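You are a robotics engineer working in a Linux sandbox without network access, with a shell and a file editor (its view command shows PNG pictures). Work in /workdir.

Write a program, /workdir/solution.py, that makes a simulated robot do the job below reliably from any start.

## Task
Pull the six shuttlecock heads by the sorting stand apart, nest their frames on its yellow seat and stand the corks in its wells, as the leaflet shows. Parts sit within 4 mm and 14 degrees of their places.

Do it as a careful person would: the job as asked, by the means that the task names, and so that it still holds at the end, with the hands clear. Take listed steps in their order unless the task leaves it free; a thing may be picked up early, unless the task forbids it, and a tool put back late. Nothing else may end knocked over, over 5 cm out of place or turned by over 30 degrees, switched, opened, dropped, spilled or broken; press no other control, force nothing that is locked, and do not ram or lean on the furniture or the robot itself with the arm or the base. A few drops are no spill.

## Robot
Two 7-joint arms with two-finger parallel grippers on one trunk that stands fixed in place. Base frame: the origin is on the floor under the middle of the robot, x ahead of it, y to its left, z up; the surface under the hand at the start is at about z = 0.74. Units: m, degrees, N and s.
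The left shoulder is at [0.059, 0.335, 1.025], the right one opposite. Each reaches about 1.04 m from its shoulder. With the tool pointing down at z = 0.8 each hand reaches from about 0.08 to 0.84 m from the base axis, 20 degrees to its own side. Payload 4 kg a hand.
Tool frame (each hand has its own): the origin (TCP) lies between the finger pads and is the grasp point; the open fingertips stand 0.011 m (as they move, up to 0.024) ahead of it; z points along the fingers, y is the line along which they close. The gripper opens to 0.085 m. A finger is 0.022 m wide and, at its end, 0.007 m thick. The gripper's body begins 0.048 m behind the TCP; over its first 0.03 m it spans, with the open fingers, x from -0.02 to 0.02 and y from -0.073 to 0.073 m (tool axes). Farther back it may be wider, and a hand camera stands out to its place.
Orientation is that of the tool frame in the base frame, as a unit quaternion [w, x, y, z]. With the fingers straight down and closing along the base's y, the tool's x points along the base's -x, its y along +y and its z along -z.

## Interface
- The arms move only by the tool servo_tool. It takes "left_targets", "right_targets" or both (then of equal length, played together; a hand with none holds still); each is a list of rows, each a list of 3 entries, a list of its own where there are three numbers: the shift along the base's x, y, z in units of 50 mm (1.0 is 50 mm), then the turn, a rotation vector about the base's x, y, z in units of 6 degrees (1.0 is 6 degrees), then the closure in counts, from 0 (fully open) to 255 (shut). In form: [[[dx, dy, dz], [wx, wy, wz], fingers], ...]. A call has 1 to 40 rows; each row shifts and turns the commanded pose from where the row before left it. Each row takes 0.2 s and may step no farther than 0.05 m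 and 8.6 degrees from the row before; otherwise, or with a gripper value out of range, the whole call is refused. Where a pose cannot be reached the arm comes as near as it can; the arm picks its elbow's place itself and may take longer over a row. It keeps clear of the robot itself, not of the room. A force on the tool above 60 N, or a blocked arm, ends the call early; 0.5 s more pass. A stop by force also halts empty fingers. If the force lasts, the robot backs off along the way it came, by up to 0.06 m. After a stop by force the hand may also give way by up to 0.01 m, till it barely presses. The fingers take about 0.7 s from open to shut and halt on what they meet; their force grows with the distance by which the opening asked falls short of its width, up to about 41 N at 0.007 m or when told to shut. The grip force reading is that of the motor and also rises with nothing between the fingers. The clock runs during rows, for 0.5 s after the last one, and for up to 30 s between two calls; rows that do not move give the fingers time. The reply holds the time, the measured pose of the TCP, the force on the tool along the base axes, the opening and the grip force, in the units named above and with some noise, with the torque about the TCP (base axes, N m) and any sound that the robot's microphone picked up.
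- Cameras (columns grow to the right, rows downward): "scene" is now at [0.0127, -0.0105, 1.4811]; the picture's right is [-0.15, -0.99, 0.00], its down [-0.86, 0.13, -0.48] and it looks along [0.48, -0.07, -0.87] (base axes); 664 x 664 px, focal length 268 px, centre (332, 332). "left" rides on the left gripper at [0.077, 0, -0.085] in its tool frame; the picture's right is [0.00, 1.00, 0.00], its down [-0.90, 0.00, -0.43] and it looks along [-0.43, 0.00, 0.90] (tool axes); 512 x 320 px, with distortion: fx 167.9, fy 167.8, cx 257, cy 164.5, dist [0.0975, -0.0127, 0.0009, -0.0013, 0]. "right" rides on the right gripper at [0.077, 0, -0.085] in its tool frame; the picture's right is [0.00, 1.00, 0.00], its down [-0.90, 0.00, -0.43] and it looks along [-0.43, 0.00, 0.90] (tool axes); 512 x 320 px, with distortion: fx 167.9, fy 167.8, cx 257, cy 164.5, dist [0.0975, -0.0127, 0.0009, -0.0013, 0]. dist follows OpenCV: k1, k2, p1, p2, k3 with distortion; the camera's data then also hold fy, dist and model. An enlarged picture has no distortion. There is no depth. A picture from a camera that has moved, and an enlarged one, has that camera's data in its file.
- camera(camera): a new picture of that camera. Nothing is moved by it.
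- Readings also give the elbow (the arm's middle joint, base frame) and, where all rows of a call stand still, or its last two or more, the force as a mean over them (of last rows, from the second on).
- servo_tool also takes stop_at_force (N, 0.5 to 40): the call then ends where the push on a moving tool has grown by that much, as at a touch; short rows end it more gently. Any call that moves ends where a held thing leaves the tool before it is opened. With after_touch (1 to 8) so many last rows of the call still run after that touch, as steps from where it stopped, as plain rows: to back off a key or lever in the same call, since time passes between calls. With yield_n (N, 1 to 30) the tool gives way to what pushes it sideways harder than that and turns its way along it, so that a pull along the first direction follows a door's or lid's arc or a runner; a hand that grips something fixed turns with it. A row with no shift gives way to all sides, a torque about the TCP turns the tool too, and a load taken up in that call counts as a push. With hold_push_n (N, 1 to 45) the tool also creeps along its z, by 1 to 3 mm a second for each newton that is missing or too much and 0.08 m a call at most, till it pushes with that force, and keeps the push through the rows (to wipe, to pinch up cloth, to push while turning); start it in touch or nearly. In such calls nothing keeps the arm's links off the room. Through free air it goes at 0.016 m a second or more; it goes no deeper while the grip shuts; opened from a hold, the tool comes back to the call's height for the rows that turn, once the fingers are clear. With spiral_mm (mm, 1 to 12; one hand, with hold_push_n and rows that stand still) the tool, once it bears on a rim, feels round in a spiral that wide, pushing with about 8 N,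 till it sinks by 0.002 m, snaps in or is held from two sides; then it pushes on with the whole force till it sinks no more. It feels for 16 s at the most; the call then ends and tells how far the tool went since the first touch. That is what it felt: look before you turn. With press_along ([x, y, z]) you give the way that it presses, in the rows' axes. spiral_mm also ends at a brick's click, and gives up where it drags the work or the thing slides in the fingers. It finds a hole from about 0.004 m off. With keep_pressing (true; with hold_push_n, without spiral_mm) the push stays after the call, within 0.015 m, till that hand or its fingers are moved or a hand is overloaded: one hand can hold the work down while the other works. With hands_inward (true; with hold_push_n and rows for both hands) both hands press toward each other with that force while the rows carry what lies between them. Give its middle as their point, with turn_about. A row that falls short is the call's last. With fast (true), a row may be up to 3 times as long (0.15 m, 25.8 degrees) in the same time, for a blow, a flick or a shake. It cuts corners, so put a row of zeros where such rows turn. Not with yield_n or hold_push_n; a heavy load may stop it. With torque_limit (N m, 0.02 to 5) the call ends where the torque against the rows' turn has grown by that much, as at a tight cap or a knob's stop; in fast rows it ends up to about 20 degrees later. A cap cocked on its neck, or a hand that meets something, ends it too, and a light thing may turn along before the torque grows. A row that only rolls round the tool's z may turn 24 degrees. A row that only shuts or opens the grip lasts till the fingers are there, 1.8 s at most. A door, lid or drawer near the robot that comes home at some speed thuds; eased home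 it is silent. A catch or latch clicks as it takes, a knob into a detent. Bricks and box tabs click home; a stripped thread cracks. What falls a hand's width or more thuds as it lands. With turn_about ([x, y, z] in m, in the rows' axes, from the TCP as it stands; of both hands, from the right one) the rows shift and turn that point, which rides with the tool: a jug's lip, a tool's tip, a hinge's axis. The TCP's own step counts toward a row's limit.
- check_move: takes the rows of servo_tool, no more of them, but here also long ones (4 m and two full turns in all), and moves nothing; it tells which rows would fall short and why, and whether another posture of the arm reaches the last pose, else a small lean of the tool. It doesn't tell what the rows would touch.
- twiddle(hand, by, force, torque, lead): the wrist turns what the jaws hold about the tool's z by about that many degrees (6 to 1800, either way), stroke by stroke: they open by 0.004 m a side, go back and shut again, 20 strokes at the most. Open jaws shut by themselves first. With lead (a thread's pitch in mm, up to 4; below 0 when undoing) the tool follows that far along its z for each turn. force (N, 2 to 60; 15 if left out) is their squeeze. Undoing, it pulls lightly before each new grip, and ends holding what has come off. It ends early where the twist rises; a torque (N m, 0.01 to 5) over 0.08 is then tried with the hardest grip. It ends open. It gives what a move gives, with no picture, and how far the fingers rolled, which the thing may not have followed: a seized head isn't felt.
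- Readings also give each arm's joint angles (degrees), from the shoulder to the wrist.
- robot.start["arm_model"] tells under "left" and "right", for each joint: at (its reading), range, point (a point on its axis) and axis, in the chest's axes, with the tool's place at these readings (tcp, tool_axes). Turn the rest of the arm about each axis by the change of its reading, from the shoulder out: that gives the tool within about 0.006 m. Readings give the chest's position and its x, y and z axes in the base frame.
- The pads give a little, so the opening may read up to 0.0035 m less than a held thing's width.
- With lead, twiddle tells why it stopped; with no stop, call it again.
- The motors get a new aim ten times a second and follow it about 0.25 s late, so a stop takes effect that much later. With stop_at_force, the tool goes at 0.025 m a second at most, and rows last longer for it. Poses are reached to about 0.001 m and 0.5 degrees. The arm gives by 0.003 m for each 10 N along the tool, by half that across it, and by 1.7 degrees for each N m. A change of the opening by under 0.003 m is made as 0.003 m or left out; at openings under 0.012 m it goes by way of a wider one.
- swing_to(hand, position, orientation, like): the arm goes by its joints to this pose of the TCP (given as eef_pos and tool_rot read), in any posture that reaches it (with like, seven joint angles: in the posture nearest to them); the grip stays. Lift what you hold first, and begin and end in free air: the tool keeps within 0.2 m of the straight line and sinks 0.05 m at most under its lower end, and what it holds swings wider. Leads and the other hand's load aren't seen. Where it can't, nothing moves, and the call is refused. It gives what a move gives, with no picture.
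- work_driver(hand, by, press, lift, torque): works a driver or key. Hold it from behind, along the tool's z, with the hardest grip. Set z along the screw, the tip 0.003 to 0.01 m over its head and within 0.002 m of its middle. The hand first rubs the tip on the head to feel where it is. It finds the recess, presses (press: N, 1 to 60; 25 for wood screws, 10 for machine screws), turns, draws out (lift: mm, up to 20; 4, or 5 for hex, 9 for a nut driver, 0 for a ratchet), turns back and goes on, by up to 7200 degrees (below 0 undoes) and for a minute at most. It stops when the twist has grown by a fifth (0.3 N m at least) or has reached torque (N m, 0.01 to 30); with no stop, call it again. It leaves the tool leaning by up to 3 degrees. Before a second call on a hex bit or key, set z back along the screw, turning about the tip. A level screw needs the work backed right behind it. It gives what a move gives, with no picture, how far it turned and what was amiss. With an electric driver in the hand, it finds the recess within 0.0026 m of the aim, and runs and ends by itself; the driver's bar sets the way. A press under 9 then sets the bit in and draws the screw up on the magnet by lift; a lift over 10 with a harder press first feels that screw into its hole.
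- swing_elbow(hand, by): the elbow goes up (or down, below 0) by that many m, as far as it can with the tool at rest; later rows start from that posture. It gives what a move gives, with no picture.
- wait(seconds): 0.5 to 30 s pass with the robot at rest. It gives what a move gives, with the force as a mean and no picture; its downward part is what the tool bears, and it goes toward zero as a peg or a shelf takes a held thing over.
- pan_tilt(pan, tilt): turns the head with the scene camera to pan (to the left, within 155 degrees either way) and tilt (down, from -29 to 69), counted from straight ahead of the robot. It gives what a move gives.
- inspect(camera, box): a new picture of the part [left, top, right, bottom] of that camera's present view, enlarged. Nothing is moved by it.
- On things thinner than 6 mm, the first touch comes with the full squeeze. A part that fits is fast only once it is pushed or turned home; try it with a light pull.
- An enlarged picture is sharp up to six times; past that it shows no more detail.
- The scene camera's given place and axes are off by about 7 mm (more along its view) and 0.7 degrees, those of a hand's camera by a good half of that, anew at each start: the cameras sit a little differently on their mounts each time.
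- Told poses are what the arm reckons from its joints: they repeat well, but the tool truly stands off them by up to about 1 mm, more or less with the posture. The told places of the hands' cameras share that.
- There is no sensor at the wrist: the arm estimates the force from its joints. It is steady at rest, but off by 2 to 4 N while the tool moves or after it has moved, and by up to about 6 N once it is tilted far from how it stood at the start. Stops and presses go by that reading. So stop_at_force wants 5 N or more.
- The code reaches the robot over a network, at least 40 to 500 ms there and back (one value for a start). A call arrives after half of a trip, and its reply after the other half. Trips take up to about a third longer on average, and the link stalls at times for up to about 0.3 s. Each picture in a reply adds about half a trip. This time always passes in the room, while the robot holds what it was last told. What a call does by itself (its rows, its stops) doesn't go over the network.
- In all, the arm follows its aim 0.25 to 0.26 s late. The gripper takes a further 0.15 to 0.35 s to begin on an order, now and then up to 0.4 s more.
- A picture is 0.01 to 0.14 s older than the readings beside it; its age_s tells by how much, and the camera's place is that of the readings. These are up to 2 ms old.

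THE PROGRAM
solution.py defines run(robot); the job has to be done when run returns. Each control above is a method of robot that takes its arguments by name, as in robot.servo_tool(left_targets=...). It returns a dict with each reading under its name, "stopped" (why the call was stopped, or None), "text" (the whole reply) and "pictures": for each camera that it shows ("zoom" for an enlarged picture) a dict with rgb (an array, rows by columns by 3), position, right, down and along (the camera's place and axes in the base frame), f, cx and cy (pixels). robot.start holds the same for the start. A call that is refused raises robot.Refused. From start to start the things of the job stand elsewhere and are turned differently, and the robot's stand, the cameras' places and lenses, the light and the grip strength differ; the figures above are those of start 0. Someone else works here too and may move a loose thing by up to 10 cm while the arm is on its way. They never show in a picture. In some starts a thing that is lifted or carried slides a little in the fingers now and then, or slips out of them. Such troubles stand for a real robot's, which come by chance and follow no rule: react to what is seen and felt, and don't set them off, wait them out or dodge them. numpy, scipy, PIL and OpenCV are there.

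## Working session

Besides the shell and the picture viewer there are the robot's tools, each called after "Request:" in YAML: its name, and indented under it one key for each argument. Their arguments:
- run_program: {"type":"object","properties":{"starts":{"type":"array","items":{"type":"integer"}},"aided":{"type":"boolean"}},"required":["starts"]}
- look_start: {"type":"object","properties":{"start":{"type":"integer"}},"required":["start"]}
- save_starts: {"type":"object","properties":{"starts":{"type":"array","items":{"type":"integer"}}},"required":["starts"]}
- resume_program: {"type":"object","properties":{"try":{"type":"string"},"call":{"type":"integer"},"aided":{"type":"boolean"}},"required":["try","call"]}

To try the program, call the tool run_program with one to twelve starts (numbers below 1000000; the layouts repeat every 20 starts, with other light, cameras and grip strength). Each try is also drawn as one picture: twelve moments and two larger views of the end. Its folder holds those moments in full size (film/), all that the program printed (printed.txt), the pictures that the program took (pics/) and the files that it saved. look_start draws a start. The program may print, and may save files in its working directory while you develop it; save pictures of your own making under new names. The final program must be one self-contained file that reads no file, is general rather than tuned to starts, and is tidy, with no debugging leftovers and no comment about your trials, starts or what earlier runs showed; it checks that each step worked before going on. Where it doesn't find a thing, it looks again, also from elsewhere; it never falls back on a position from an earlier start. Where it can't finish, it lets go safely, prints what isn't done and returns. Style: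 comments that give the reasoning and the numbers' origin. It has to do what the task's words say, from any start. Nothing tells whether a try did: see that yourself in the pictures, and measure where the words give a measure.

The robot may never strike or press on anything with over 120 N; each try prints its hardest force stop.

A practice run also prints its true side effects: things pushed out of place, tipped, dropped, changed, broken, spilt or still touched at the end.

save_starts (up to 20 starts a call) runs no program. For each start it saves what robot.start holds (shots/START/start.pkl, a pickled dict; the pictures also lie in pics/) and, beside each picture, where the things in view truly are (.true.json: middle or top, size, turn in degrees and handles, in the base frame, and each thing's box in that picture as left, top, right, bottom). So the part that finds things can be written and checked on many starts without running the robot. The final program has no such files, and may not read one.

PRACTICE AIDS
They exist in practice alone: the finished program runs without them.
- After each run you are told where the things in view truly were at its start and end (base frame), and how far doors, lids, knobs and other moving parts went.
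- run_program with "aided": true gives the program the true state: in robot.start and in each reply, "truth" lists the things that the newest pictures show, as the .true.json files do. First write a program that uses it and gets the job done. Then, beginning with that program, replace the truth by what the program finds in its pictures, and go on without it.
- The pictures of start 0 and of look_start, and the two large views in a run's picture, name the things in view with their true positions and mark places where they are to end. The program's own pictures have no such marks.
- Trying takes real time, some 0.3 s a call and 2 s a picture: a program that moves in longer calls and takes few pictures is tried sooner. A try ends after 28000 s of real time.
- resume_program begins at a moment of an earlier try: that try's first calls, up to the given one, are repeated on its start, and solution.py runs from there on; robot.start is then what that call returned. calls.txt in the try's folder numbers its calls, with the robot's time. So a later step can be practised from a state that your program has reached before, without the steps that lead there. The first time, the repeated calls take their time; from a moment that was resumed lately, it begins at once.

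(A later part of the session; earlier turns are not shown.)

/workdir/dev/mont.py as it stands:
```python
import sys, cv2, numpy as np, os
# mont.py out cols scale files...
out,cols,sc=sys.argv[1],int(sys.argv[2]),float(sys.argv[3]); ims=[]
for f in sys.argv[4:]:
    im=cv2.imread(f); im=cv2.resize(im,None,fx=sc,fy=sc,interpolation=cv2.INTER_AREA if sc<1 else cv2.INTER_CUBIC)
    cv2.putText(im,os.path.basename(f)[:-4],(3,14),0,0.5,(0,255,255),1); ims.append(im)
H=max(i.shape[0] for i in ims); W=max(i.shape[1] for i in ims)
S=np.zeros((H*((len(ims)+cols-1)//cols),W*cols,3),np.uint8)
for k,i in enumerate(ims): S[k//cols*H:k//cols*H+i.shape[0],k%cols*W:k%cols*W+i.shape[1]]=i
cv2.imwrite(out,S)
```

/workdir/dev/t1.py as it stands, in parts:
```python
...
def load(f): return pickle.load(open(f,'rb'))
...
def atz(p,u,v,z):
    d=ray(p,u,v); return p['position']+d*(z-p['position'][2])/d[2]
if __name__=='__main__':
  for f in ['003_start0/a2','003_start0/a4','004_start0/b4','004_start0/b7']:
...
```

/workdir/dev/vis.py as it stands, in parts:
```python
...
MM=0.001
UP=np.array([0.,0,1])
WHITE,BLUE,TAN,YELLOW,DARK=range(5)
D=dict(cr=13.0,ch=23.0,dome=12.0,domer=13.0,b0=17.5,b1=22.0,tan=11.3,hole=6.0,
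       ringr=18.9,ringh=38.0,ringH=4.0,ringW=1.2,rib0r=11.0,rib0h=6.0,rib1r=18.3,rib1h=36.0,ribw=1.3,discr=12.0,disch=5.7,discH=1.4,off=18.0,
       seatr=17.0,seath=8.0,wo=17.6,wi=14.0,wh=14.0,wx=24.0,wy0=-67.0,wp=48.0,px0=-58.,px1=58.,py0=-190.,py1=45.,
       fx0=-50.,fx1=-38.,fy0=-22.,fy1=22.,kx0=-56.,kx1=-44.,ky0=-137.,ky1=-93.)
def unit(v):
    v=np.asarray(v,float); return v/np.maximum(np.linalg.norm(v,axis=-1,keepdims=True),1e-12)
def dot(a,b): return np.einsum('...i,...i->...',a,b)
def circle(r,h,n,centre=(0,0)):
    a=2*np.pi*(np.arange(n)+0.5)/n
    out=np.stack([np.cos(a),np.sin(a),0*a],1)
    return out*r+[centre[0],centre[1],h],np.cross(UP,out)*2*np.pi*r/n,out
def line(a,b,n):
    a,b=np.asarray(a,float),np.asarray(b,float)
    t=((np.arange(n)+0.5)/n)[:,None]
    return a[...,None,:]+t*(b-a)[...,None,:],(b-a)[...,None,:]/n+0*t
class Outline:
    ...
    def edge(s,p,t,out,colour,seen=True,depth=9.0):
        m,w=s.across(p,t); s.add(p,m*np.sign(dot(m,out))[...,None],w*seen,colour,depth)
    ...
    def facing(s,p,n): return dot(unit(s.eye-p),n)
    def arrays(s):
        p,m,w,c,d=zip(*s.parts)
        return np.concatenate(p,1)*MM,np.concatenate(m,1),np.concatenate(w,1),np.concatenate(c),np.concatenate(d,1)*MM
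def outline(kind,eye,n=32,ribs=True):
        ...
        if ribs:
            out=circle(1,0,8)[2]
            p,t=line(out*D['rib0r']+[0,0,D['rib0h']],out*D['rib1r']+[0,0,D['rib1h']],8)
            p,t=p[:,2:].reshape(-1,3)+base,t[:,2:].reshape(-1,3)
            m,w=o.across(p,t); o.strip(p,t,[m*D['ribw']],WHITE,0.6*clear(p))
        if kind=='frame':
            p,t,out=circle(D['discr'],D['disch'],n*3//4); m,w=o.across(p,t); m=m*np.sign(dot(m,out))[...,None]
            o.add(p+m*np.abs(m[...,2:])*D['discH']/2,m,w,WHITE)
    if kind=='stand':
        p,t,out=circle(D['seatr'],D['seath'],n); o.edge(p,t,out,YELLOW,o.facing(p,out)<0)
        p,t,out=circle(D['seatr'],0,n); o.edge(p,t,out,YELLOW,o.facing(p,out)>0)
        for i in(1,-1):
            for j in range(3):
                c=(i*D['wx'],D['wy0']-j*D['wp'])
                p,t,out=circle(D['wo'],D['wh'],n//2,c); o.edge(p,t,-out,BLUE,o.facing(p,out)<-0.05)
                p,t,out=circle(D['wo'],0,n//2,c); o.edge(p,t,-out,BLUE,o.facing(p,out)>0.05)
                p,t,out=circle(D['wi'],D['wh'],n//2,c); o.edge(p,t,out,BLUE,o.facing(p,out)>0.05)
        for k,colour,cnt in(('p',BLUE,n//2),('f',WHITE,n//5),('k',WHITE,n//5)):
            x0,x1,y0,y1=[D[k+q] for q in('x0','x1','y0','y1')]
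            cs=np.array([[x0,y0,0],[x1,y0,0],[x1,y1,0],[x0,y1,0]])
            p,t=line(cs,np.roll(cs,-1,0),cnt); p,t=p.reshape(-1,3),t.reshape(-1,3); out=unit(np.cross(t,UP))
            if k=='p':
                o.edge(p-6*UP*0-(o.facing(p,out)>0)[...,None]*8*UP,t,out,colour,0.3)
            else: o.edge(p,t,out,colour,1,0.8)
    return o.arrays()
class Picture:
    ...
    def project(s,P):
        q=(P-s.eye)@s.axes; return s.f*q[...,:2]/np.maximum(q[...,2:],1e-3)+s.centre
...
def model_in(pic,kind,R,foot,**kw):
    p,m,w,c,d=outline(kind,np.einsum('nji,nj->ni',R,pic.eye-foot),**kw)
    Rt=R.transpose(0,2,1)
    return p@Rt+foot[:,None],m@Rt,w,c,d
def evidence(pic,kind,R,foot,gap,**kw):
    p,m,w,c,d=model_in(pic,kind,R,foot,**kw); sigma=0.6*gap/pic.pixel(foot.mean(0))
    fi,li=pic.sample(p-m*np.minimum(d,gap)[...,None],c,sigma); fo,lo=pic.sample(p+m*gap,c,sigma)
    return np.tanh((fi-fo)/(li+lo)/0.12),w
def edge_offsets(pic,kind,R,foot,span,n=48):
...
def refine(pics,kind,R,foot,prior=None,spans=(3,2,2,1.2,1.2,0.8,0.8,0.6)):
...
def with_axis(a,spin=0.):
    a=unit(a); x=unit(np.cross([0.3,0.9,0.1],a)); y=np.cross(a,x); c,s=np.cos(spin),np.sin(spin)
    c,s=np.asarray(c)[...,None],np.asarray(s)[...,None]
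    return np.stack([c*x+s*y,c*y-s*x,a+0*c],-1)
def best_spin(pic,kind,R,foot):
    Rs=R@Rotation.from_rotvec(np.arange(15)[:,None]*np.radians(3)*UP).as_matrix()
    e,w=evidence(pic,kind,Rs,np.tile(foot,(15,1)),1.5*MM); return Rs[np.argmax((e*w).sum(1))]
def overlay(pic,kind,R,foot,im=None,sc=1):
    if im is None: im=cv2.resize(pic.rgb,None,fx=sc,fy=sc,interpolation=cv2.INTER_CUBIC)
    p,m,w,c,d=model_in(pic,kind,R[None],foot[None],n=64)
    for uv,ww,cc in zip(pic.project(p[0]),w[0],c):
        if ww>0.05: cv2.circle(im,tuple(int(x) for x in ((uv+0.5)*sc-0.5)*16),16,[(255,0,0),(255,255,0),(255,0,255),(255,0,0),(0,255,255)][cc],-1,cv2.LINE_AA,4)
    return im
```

```bash
cd /workdir/dev; python mont.py m.png 2 1.5 ../runs/010_start0/st_left0.png ../runs/010_start0/st_left1.png ../runs/010_start0/st_left4.png ../runs/010_start0/st_right5.png; cat ../runs/010_start0/printed.txt | cut -c1-260 | tail -16
```

```text
{'stopped': None, 'text': 'every row is in reach', 'every row is in reach': '', 'truth': [{'name': 'used cork', 'centre': [0.43, 0.195, 0.753], 'size': [0.026, 0.026, 0.023], 'yaw': -63.0, 'tilt': 82, 'foot_top_z': [0.738, 0.767]}, {'name': 'used frame', 'cent
{'stopped': None, 'text': 'left hand would fall short: row 2 (row 2: joint 4 at its end (1 is at the shoulder); short by 0.3 m and 0.0 degrees; no clear posture reaches the last pose from here)', 'left hand would fall short': 'row 2 (row 2: joint 4 at its end 
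st_left0 [147.  71.] [366. 174.] (320, 512, 3) 408.6 [20.8, 49.7, -44.1, 70.1, 33.7, 72.9, 115.9]
st_left1 [196.  17.] [319. 200.] (320, 512, 3) 305.9 [29.3, 41.0, -23.5, 73.9, 16.3, 68.3, 36.6]
st_left2 [135.  64.] [380. 178.] (320, 512, 3) 366.6 [43.9, 40.1, -0.4, 79.7, 0.3, 60.3, -44.3]
st_left3 [195.  18.] [317. 201.] (320, 512, 3) 307.5 [55.4, 41.6, 22.7, 71.2, -15.4, 70.2, -122.9]
st_left4 [140.  80.] [373. 162.] (320, 512, 3) 383.9 [31.9, 69.3, -2.6, 19.2, -12.0, 112.1, -35.6]
st_left5 [206.  32.] [311. 224.] (320, 512, 3) 288.7 [-1.1, 37.7, -36.1, 102.3, -1.7, 33.9, 64.8]
st_left6 [139.  65.] [374. 192.] (320, 512, 3) 381.6 [27.1, 78.1, -42.3, 16.5, 25.1, 109.0, 139.3]
st_right0 [148.  70.] [369. 174.] (320, 512, 3) 405.3 [7.3, 43.1, -46.0, 85.0, 32.8, 65.9, 120.6]
st_right1 [195.  16.] [318. 200.] (320, 512, 3) 307.7 [17.8, 33.6, -24.4, 87.8, 15.0, 61.8, 44.1]
st_right2 [133.  63.] [379. 178.] (320, 512, 3) 366.6 [34.9, 32.6, -0.7, 94.5, 0.3, 52.8, -36.0]
st_right3 [196.  16.] [319. 200.] (320, 512, 3) 307.7 [49.4, 33.3, 23.1, 86.7, -14.1, 62.6, -113.6]
st_right4 [139.  81.] [373. 162.] (320, 512, 3) 382.3 [23.8, 57.2, -3.2, 46.0, -8.1, 99.2, -25.8]
st_right5 [203.  32.] [308. 224.] (320, 512, 3) 288.7 [-18.4, 36.6, -41.2, 107.8, -1.7, 35.9, 76.1]
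st_right6 [141.  65.] [376. 191.] (320, 512, 3) 381.7 [11.1, 69.9, -46.8, 43.8, 27.6, 97.7, 138.4]
```

View /workdir/dev/m.png

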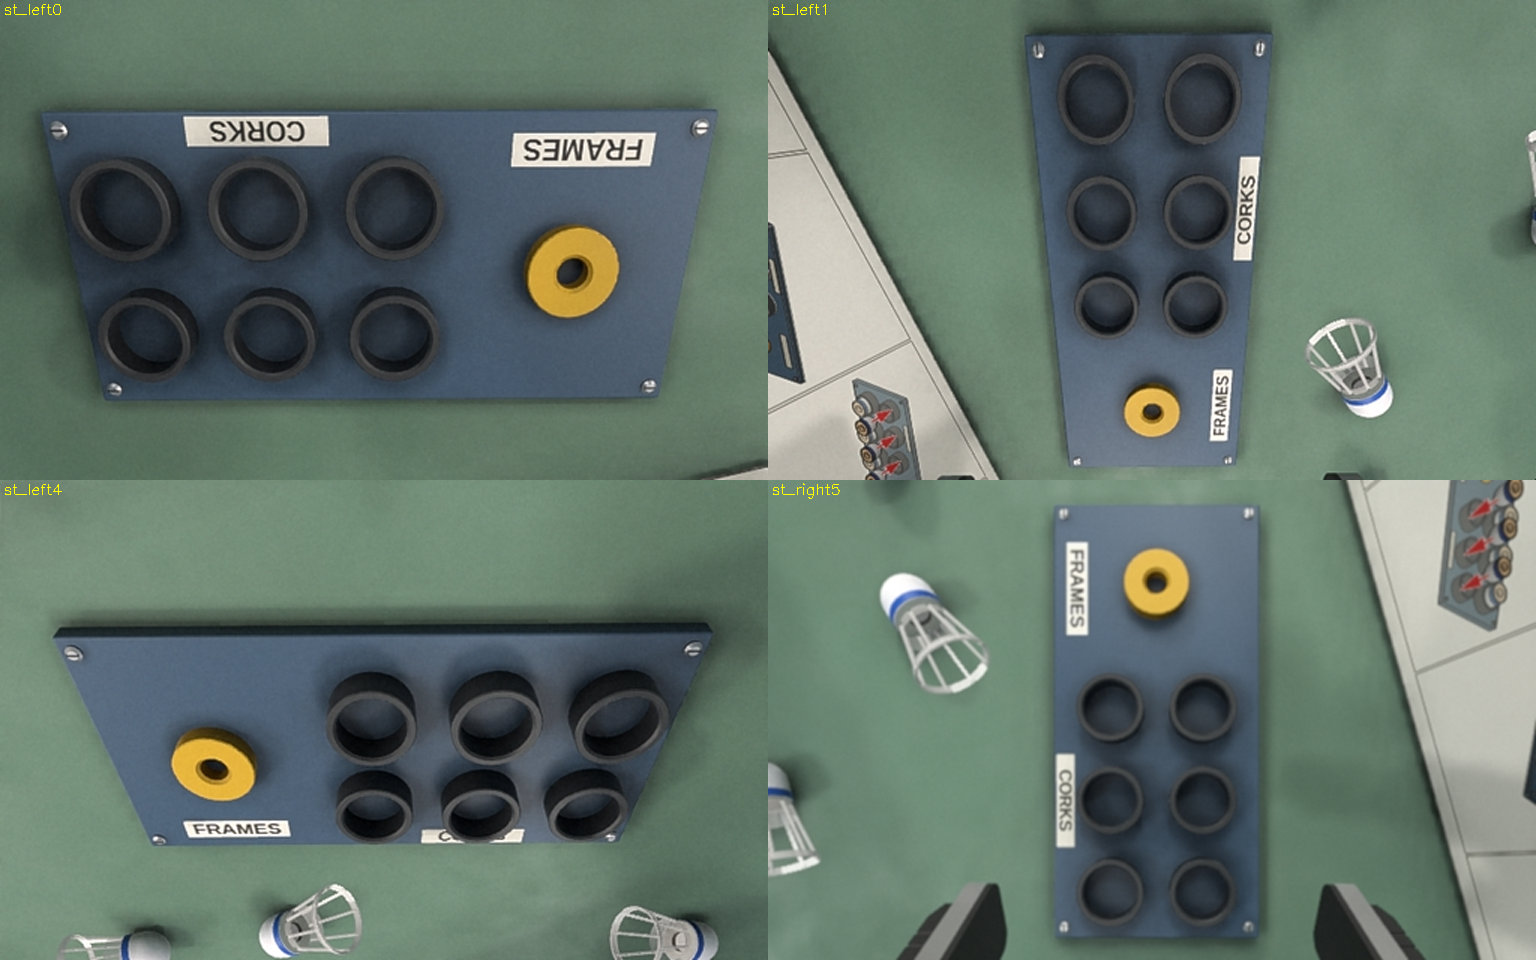

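View /workdir/runs/010_start0/sc.png

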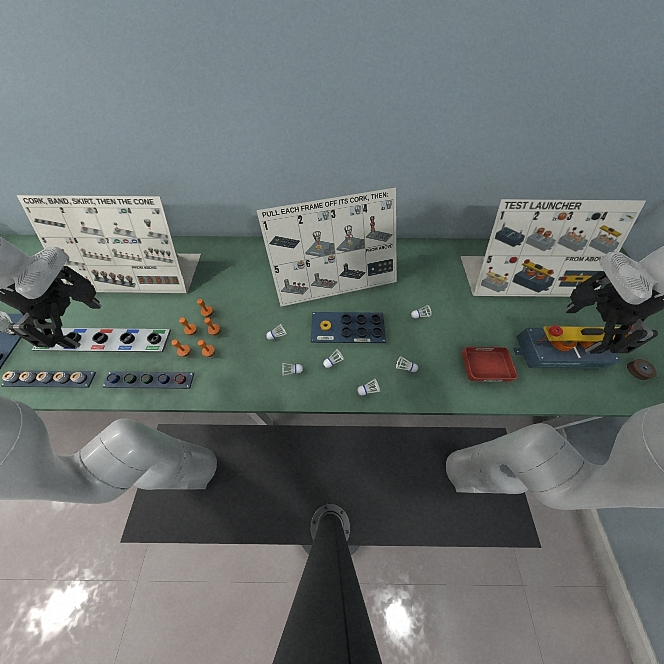

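```bash
cd /workdir/dev; cat > t4.py <<'EOF'
from t1 import *
p=load('../runs/010_start0/st_left0.pkl')
S=np.array([0.47,0.022,0])
for n,uv in dict(p0=(42,112),p1=(717,110),p2=(660,396),p3=(104,399),k0=(184,117),k1=(328,116),k2=(328,145),k3=(187,146),f0=(514,133),f1=(656,133),f2=(651,165),f3=(511,166),s0=(58,130),s1=(701,128),s2=(649,386),s3=(114,389)).items():
    print(n,(atz(p,uv[0]/1.5,uv[1]/1.5,0.748)-S)[:2]*1000)
EOF
python t4.py; python - <<'EOF'
import cv2
im=cv2.imread('/workdir/runs/010_start0/st_left0.png'); a=cv2.resize(im[90:270,200:490],None,fx=4,fy=4,interpolation=cv2.INTER_CUBIC)
a=(255*(a/255.)**0.6).astype('uint8')
cv2.imwrite('/workdir/dev/m.png',a)
EOF
```

```text
p0 [ -56.1174 -191.5923]
p1 [-57.2339  46.468 ]
p2 [54.7979 48.0164]
p3 [  56.6699 -191.7459]
k0 [ -54.6054 -141.7205]
k1 [-55.03   -90.7352]
k2 [-45.4878 -91.1055]
k3 [ -45.0519 -141.9704]
f0 [-49.6114 -24.4184]
f1 [-49.7122  26.385 ]
f2 [-38.9264  26.6121]
f3 [-38.4816 -24.5003]
s0 [ -50.2767 -187.2783]
s1 [-51.3887  42.1214]
s2 [50.0578 42.3953]
s3 [  51.89  -186.532]
```

View /workdir/dev/m.png

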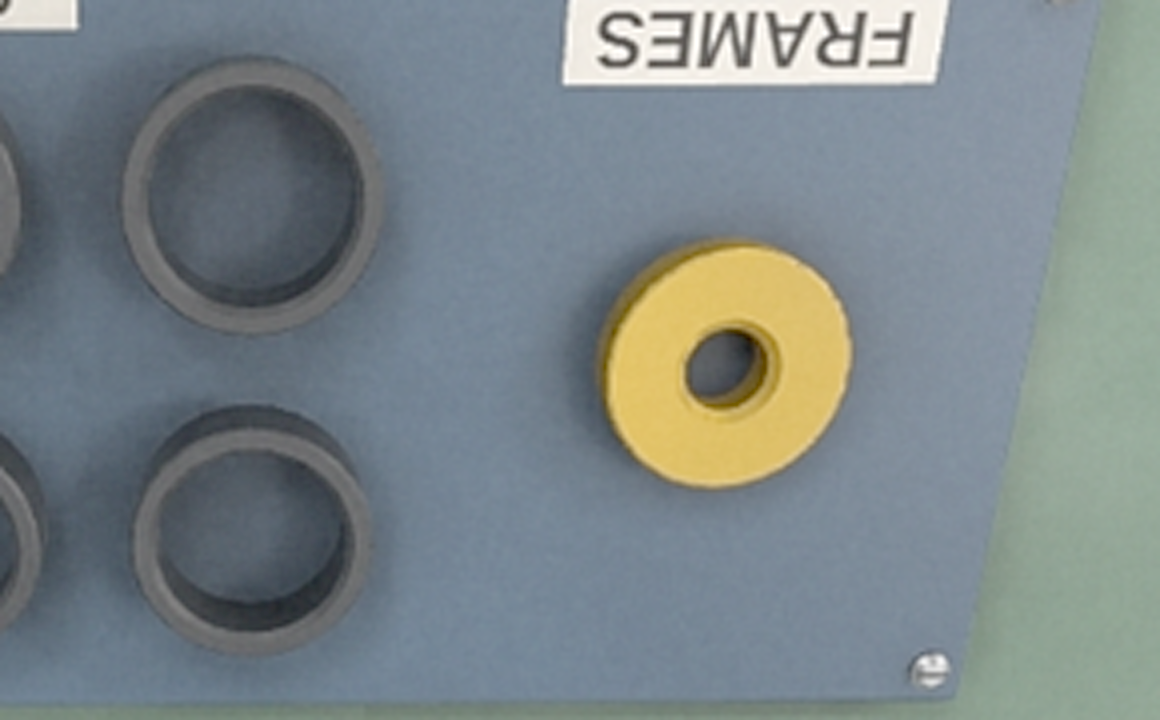

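```bash
cd /workdir/dev; python - <<'EOF'
s=open('vis.py').read()
a=s.index("    if kind=='stand':"); b=s.index("    return o.arrays()")
new='''    if kind=='stand':
        p,t,out=circle(D['seatr'],D['seath'],n); o.edge(p,t,out,YELLOW,o.facing(p,out)<0)
        p,t,out=circle(D['seatr'],0,n); o.edge(p,t,out,YELLOW,o.facing(p,out)>0)
        for i in(1,-1):
            for j in range(3):
                c=(i*D['wx'],D['wy0']-j*D['wp'])
                p,t,out=circle(D['wo'],D['wh'],n//2,c); o.edge(p,t,-out,BLUE,0.5*(o.facing(p,out)<-0.02))
                p,t,out=circle(D['wi'],D['wh'],n//2,c); o.edge(p,t,out,DARK,0.5*(o.facing(p,out)<-0.15))
        for k,colour,cnt in(('p',BLUE,n//2),('f',WHITE,n//4),('k',WHITE,n//4)):
            x0,x1,y0,y1=[D[k+q] for q in('x0','x1','y0','y1')]
            cs=np.array([[x0,y0,0],[x1,y0,0],[x1,y1,0],[x0,y1,0]])
            p,t=line(cs,np.roll(cs,-1,0),cnt); p,t=p.reshape(-1,3),t.reshape(-1,3); out=unit(np.cross(t,UP))
            if k=='p': o.edge(p,t,out,colour,0.4*(o.facing(p,out)<0))
            else: o.edge(p,t,out,colour,1,0.8)
'''
s=s[:a]+new+s[b:]
s=s.replace("px0=-58.,px1=58.,py0=-190.,py1=45.","px0=-56.,px1=56.,py0=-192.5,py1=46.5").replace("fx0=-50.,fx1=-38.,fy0=-22.,fy1=22.,kx0=-56.,kx1=-44.,ky0=-137.,ky1=-93.","fx0=-49.6,fx1=-38.7,fy0=-25.5,fy1=25.5,kx0=-55.,kx1=-45.3,ky0=-142.5,ky1=-91.7").replace("wy0=-67.0","wy0=-68.0")
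open('vis.py','w').write(s)
EOF
cat > cal1.py <<'EOF'
from vis import *
import vis
from t1 import load
from scipy.optimize import least_squares
raw={h:[load(f'../runs/010_start0/st_{h}{i}.pkl') for i in range(7)] for h in('left','right')}
keys=['seatr','seath','wo','wi','wh','wx','wy0','wp','px0','px1','py0','py1','fx0','fx1','fy0','fy1','kx0','kx1','ky0','ky1']
x=np.concatenate([np.zeros(12),[470,23,748,0],[D[k] for k in keys]])
def unpack(x):
    for k,v in zip(keys,x[16:]): D[k]=v
    fix={'left':x[:6]*1e-3,'right':x[6:12]*1e-3}
    return fix,Rotation.from_rotvec([0,0,x[15]*1e-3]).as_matrix(),x[12:15]*1e-3
def measure(pic,kind,R,foot,span,n=48):
    p,m,w,c,d=[x[0] if x.ndim>1 else x for x in model_in(pic,kind,R[None],foot[None],n=n)]
    k=w>0.05
    pp,mm,off,ww,w0=edge_offsets(pic,kind,R,foot,span,n)
    uv=pic.project(pp+mm*off[:,None]); nn=unit(pic.project(pp+mm*1e-4)-pic.project(pp))
    return k,uv,nn,ww,c[k]
for span in(4,3,2,1.5,1.5):
    fix,R,foot=unpack(x); obs=[]
    for h in raw:
        for d in raw[h]: obs.append((h,d,measure(Picture(d,fix[h]),'stand',R,foot,span*MM)))
    def res(x,split=False):
        fix,R,foot=unpack(x); out=[]
        for h,d,(k,uv,nn,w,c) in obs:
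            pic=Picture(d,fix[h]); p=model_in(pic,'stand',R[None],foot[None],n=48)[0][0][k]
            r=dot(pic.project(p)-uv,nn)
            out.append((r,w,c) if split else r*np.sqrt(w/2))
        if split: return out
        return np.concatenate(out+[x[:12]/20])
    s=least_squares(res,x,loss='cauchy',f_scale=0.4,diff_step=None,x_scale=1.0,max_nfev=8); x=s.x
    print(span,s.cost,x[:16].round(2))
print({k:round(v,2) for k,v in zip(keys,x[16:])})
cov=np.linalg.inv(s.jac.T@s.jac); print(np.sqrt(np.diag(cov))[:16]*0.3)
for r,w,c in res(x,True): print(['%.2f'%np.sqrt(np.median(r[(c==k)&(w>0.3)]**2)) for k in(WHITE,BLUE,YELLOW,DARK)])
fix,R,foot=unpack(x); ims=[]
for h in raw:
    for i,d in enumerate(raw[h]):
        pic=Picture(d,fix[h]); R1,f1,info=refine([pic],'stand',R,foot,spans=(1.5,1.5)); print(h,i,((f1-foot)*1000).round(2),np.degrees(Rotation.from_matrix(R1@R.T).as_rotvec()).round(2))
        if i in(0,4): ims.append(overlay(pic,'stand',R,foot,sc=1.5))
cv2.imwrite('m.png',np.vstack([np.hstack(ims[:2]),np.hstack(ims[2:])])[...,::-1])
EOF
time python cal1.py
```

```text
4 305.8557583229691 [ -0.73  -1.19   3.04  -0.46   2.45   3.34  -1.09   0.43   0.34  -1.38
  -2.8   -7.73 469.41  22.36 748.43   3.99]
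3 265.2136101378311 [ -0.66  -1.21   2.77  -0.88   1.77   4.39  -1.59   0.38   0.34  -1.33
  -1.68  -4.22 469.54  22.39 748.53   2.61]
2 247.04987945373088 [ -0.61  -1.21   2.81  -0.88   1.55   4.48  -1.54   0.42   0.39  -1.1
  -1.91  -4.23 469.56  22.41 748.49   2.43]
1.5 223.38625134905442 [ -0.61  -1.22   2.8   -0.93   1.61   4.22  -1.59   0.45   0.4   -1.02
  -1.66  -4.48 469.53  22.43 748.46   2.72]
1.5 223.47583718560588 [ -0.62  -1.21   2.75  -0.93   1.64   4.17  -1.58   0.46   0.36  -1.05
  -1.68  -4.55 469.52  22.46 748.47   2.81]
{'seatr': np.float64(16.82), 'seath': np.float64(7.48), 'wo': np.float64(17.6), 'wi': np.float64(13.95), 'wh': np.float64(12.07), 'wx': np.float64(24.14), 'wy0': np.float64(-67.5), 'wp': np.float64(48.2), 'px0': np.float64(-55.78), 'px1': np.float64(55.98), 'py0': np.float64(-190.76), 'py1': np.float64(45.4), 'fx0': np.float64(-48.94), 'fx1': np.float64(-37.46), 'fy0': np.float64(-25.63), 'fy1': np.float64(25.08), 'kx0': np.float64(-54.76), 'kx1': np.float64(-44.58), 'ky0': np.float64(-141.25), 'ky1': np.float64(-90.54)}
[0.0864 0.0729 0.1593 0.2912 0.4149 0.6983 0.0986 0.0908 0.1609 0.3438
 0.4481 0.691  0.0563 0.0546 0.0378 0.7486]
['0.19', '0.23', '0.29', '0.43']
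['0.16', '0.20', '0.24', '0.46']
['0.23', '0.23', '0.60', '0.62']
['0.20', '0.31', '0.41', '0.38']
['0.24', '0.24', '0.21', '0.44']
['0.16', '0.20', '0.16', '0.42']
['0.17', '0.20', '0.54', '0.19']
['0.28', '0.22', '0.40', '0.20']
['0.31', '0.34', '0.33', '0.39']
['0.26', '0.45', '0.52', '0.38']
['0.19', '0.27', '0.29', '0.23']
['0.33', '0.33', '0.28', '0.43']
['0.23', '0.27', '0.36', '0.31']
['0.09', '0.33', '0.40', '0.50']
left 0 [-0.05  0.03 -0.35] [-0.03  0.4  -0.05]
left 1 [-0.01  0.   -0.26] [-0.28  0.37 -0.02]
left 2 [-0.34 -0.05 -0.2 ] [-0.06 -0.19 -0.04]
left 3 [-0.3  -0.13  0.44] [ 0.32  0.19 -0.05]
left 4 [-0.37  0.06 -0.17] [ 0.02  0.1  -0.11]
left 5 [ 0.    0.13 -0.06] [-0.05  0.18 -0.07]
left 6 [-0.1  -0.03  0.  ] [0.03 0.16 0.01]
right 0 [ 0.15 -0.11 -0.04] [ 0.08  0.16 -0.  ]
right 1 [0.4  0.14 0.3 ] [0.2  0.21 0.01]
right 2 [0.63 0.11 0.2 ] [-0.14  0.33  0.05]
right 3 [ 0.31 -0.02  0.41] [-0.    0.23  0.03]
right 4 [ 0.3   0.28 -0.31] [-0.21  0.21  0.03]
right 5 [ 0.22 -0.04 -0.23] [-0.2   0.19  0.03]
right 6 [ 0.12 -0.03  0.28] [ 0.05 -0.07  0.03]
real	0m28.581s
user	0m31.932s
sys	0m0.268s
```

View /workdir/dev/m.png

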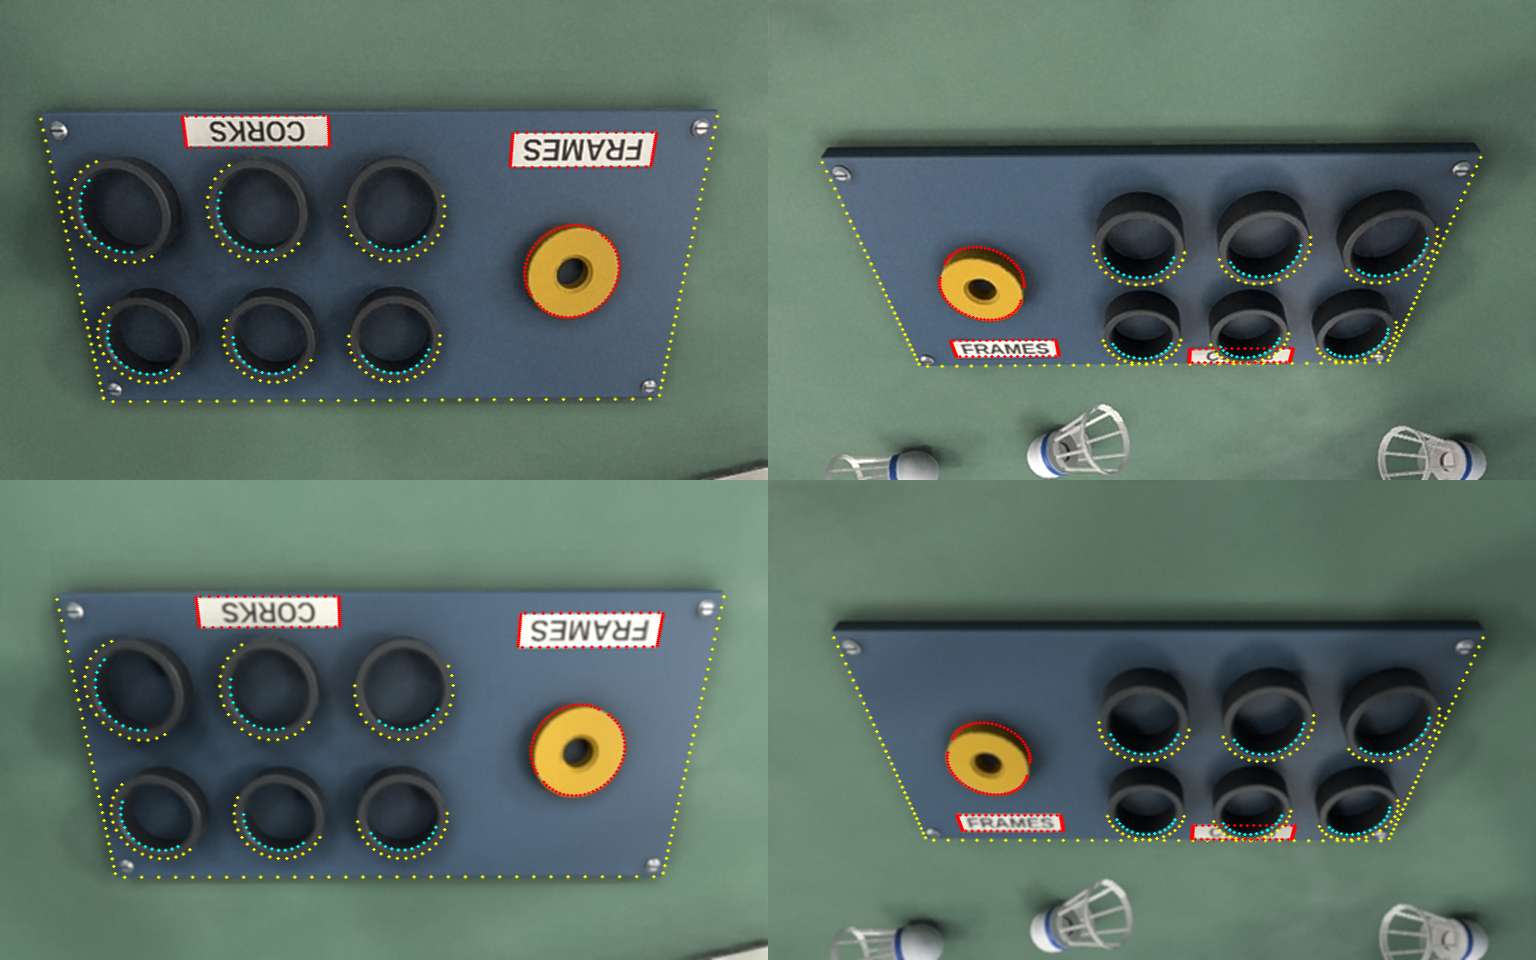

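```bash
cd /workdir/dev; python - <<'EOF'
s=open('vis.py').read()
a=s.index("       seatr=17.0"); b=s.index("def unit")
s=s[:a]+'''       seatr=16.8,seath=7.6,wo=17.5,wi=13.9,wh=12.0,wx=24.0,wy0=-67.2,wp=48.0,px0=-55.7,px1=55.7,py0=-190.,py1=45.2,
       fx0=-48.7,fx1=-37.3,fy0=-25.25,fy1=25.25,kx0=-54.5,kx1=-44.4,ky0=-140.6,ky1=-90.1)
'''+s[b:]
open('vis.py','w').write(s)
EOF
cat > cal2.py <<'EOF'
from vis import *
from t1 import load
from scipy.optimize import least_squares
raw={h:[load(f'../runs/010_start0/st_{h}{i}.pkl') for i in range(7)] for h in('left','right')}
def measure(pic,kind,R,foot,span,n=48):
    p,m,w,c,d=[x[0] if x.ndim>1 else x for x in model_in(pic,kind,R[None],foot[None],n=n)]
    k=w>0.05
    pp,mm,off,ww,w0=edge_offsets(pic,kind,R,foot,span,n)
    return pp+mm*off[:,None],mm,pp,ww
def calibrate(ds,R,foot,spans=(4,3,2,1.5,1.5)):
    fix=np.zeros(6); foot=foot.copy()
    for span in spans:
        A,b,W=[],[],[]
        for d in ds:
            pic=Picture(d,fix); p,m,off,w,w0=edge_offsets(pic,'stand',R,foot,span*MM)
            mc=m@pic.axes; q=(p-pic.eye)@pic.axes
            A.append(np.hstack([-mc,-np.cross(q,mc),m[:,:2],np.cross(p-foot,m)[:,2:]])); b.append(off); W.append(w)
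        A,b,W=np.vstack(A),np.concatenate(b),np.concatenate(W); x=np.zeros(9); T=span*MM/3
        H0=np.diag([1/0.004**2]*3+[1/0.008**2]*3+[1/0.02**2]*2+[1/0.1**2]); g0=-H0@np.r_[fix,0,0,0]
        for it in range(4):
            ww=W/(1+((b-A@x)/T/(2 if it==0 else 1))**2)**2/T**2/16
            x=np.linalg.solve(H0+A.T@(A*ww[:,None]),g0+A.T@(ww*b))
        fix=fix+x[:6]; foot[:2]+=x[6:8]; R=Rotation.from_rotvec(x[8]*UP).as_matrix()@R
    return fix,R,foot
if __name__=='__main__':
  for h in raw:
    for sel in(range(7),(0,1,2,3),(0,1,2),(1,2,3),(0,2),(1,3),(1,2),(0,1),(1,4),(1,5,2),(2,5)):
        fix,R,foot=calibrate([raw[h][i] for i in sel],np.eye(3),np.array([0.470,0.022,0.748]))
        # error of a point at the fingertips as seen by this camera
        q=np.array([0,0.027,0.132]); tip=fix[:3]+np.cross(fix[3:],q)
        print(h,list(sel),(fix*1000).round(1),(foot*1000).round(1),'yaw %.2f'%np.degrees(R[1,0]),'tip',(tip*1000).round(1))
EOF
python cal2.py
```

```text
left [0, 1, 2, 3, 4, 5, 6] [-0.5 -1.7  4.  -1.4  1.7  3. ] [469.2  22.1 748. ] yaw 0.21 tip [-0.3 -1.5  4. ]
left [0, 1, 2, 3] [-0.6 -2.2  3.8 -3.5  3.1 -1.9] [468.9  22.1 748. ] yaw 0.49 tip [-0.1 -1.8  3.7]
left [0, 1, 2] [-0.6 -2.2  3.8 -3.3  2.6 -1. ] [469.   22.1 748. ] yaw 0.43 tip [-0.2 -1.7  3.7]
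left [1, 2, 3] [-0.3 -2.2  3.9 -3.2  1.8 -0.5] [469.  22. 748.] yaw 0.39 tip [-0.  -1.8  3.8]
left [0, 2] [-0.5 -1.9  3.7 -2.3  1.8  1. ] [469.1  22.1 748. ] yaw 0.30 tip [-0.3 -1.6  3.6]
left [1, 3] [-0.  -2.5  4.  -4.1  0.7  0.3] [469.1  22.  748. ] yaw 0.32 tip [ 0.1 -2.   3.9]
left [1, 2] [-0.2 -2.2  3.9 -2.9  0.9  0.5] [469.2  22.  748. ] yaw 0.32 tip [-0.1 -1.8  3.8]
left [0, 1] [-0.3 -2.   3.9 -3.1  1.2  0.6] [469.2  22.2 748. ] yaw 0.32 tip [-0.1 -1.6  3.8]
left [1, 4] [ 0.2 -1.9  4.  -1.6  0.6  1.3] [468.9  21.9 748. ] yaw 0.27 tip [ 0.2 -1.7  4. ]
left [1, 5, 2] [-0.3 -2.   4.  -2.4  1.4  0.7] [469.2  22.  748. ] yaw 0.32 tip [-0.1 -1.7  3.9]
left [2, 5] [-0.2 -1.8  4.  -1.6  0.8  0.8] [469.1  22.  748. ] yaw 0.30 tip [-0.1 -1.6  3.9]
right [0, 1, 2, 3, 4, 5, 6] [-1.2  1.   2.1  2.5 -3.2 -3. ] [469.9  22.1 748. ] yaw 0.08 tip [-1.6  0.7  2.1]
right [0, 1, 2, 3] [-1.2  0.6  2.   0.6 -3.8 -1.5] [470.1  22.2 748. ] yaw -0.02 tip [-1.6  0.5  2.1]
right [0, 1, 2] [-1.2  0.1  1.9 -1.8 -3.9 -0.5] [470.2  22.1 748. ] yaw -0.08 tip [-1.7  0.3  1.8]
right [1, 2, 3] [-1.4  0.4  2.1  0.  -3.  -2.2] [470.1  22.2 748. ] yaw 0.05 tip [-1.7  0.4  2.1]
right [0, 2] [-1.2  0.5  1.9  0.2 -3.7 -1.5] [470.1  22.1 748. ] yaw -0.03 tip [-1.6  0.5  1.9]
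right [1, 3] [-1.6 -0.2  2.  -2.  -2.4 -0.7] [470.1  22.2 748. ] yaw -0.02 tip [-1.9  0.   2. ]
right [1, 2] [-1.3  0.1  2.  -1.5 -3.2 -1.2] [470.1  22.1 748. ] yaw -0.00 tip [-1.7  0.2  2. ]
right [0, 1] [-1.2 -0.   1.7 -2.4 -3.7 -1.4] [470.1  22.  748. ] yaw -0.03 tip [-1.7  0.3  1.6]
right [1, 4] [-1.1 -0.   1.7 -1.1 -3.7 -5.4] [469.8  22.4 748. ] yaw 0.15 tip [-1.5  0.1  1.7]
right [1, 5, 2] [-1.2  0.5  2.   0.4 -3.7 -1.3] [470.1  22.1 748. ] yaw -0.01 tip [-1.7  0.5  2. ]
right [2, 5] [-1.3  1.   2.1  2.3 -3.3 -1.4] [470.   22.1 748. ] yaw 0.00 tip [-1.7  0.7  2.2]
```

```bash
cd /workdir/dev; cat > cal3.py <<'EOF'
from vis import *
from t1 import load
from t3 import items,ax
from scipy.optimize import least_squares
import sys
FIX={'left':np.array([-0.5,-1.7,4.,-1.4,1.7,3.])*1e-3,'right':np.array([-1.2,1.,2.1,2.5,-3.2,-3.])*1e-3}
def fitall(show=False):
    ims=[];out=[]
    for f,kind,c,a,h in items:
        d=load('../runs/'+f+'.pkl')
        pic=Picture(d,FIX[d['hand']]); R=with_axis(a); foot=np.array(c)-a*h*MM
        R,foot,i=refine([pic],kind,R,foot,spans=(4,3,3)) if kind=='cork' else (R,foot,0)
        if kind!='cork':
            rng=np.random.default_rng(0); fs=foot+rng.normal(0,0.002,(300,3))*[1,1,0.3]
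            e,w=evidence(pic,kind,np.tile(R,(300,1,1)),fs,1.5*MM,ribs=False); foot=fs[np.argmax((e*w).sum(1))]
            R=best_spin(pic,kind,R,foot)
        R,foot,i=refine([pic],kind,R,foot); out.append((pic,kind,R,foot))
        e,w=evidence(pic,kind,R[None],foot[None],0.6*MM)
        if show:
            print(f,d['hand'],kind,((foot+R[:,2]*h*MM-c)*1000).round(1),'ang %.1f'%np.degrees(np.arccos(R[:,2]@a)),'tilt %.1f'%np.degrees(np.arccos(R[2,2])),'cost %.2f rms %.3f'%(i['cost'],i['rms']*1000),'ev %.0f/%.0f'%((e*w).sum(),w.sum()))
            ims.append(overlay(pic,kind,R,foot))
    if show: cv2.imwrite('m.png',np.vstack([np.hstack(ims[i:i+3]) for i in range(0,12,3)])[...,::-1])
    return out
if __name__=='__main__': fitall(True)
EOF
python cal3.py
```

```text
003_start0/a5 left head [-0.9  0.3 -1.9] ang 0.8 tilt 81.4 cost 0.39 rms 0.098 ev 288/462
003_start0/a6 left head [ 0.3  0.8 -1.8] ang 0.7 tilt 81.3 cost 0.40 rms 0.093 ev 316/468
003_start0/a7 left head [-0.2  0.4 -0.5] ang 0.7 tilt 82.5 cost 0.42 rms 0.108 ev 382/466
003_start0/a8 left head [-0.3 -0.2  0.1] ang 1.3 tilt 83.2 cost 0.40 rms 0.105 ev 320/474
003_start0/a9 left head [-0.1  0.3 -1. ] ang 0.2 tilt 82.1 cost 0.39 rms 0.097 ev 308/477
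005_start0/c3 left cork [-0.2  1.4  3. ] ang 3.4 tilt 82.4 cost 0.15 rms 0.072 ev 95/96
008_start0/f0 left cork [-0.8 -0.4  1.8] ang 1.7 tilt 80.6 cost 0.26 rms 0.089 ev 210/224
008_start0/f3 left cork [0.1 0.2 0.1] ang 1.6 tilt 1.6 cost 0.13 rms 0.066 ev 240/245
008_start0/f4 left cork [-0.3 -0.1 -0.2] ang 1.5 tilt 1.5 cost 0.14 rms 0.067 ev 215/239
006_start0/d1 right frame [0.2 0.4 2.6] ang 0.3 tilt 0.3 cost 0.42 rms 0.098 ev 295/399
005_start0/c8 right frame [0.7 0.8 1.7] ang 0.7 tilt 0.7 cost 0.46 rms 0.108 ev 288/402
005_start0/c4 right frame [ 0.8 -0.6 -0.8] ang 1.1 tilt 1.1 cost 0.50 rms 0.121 ev 215/413
```

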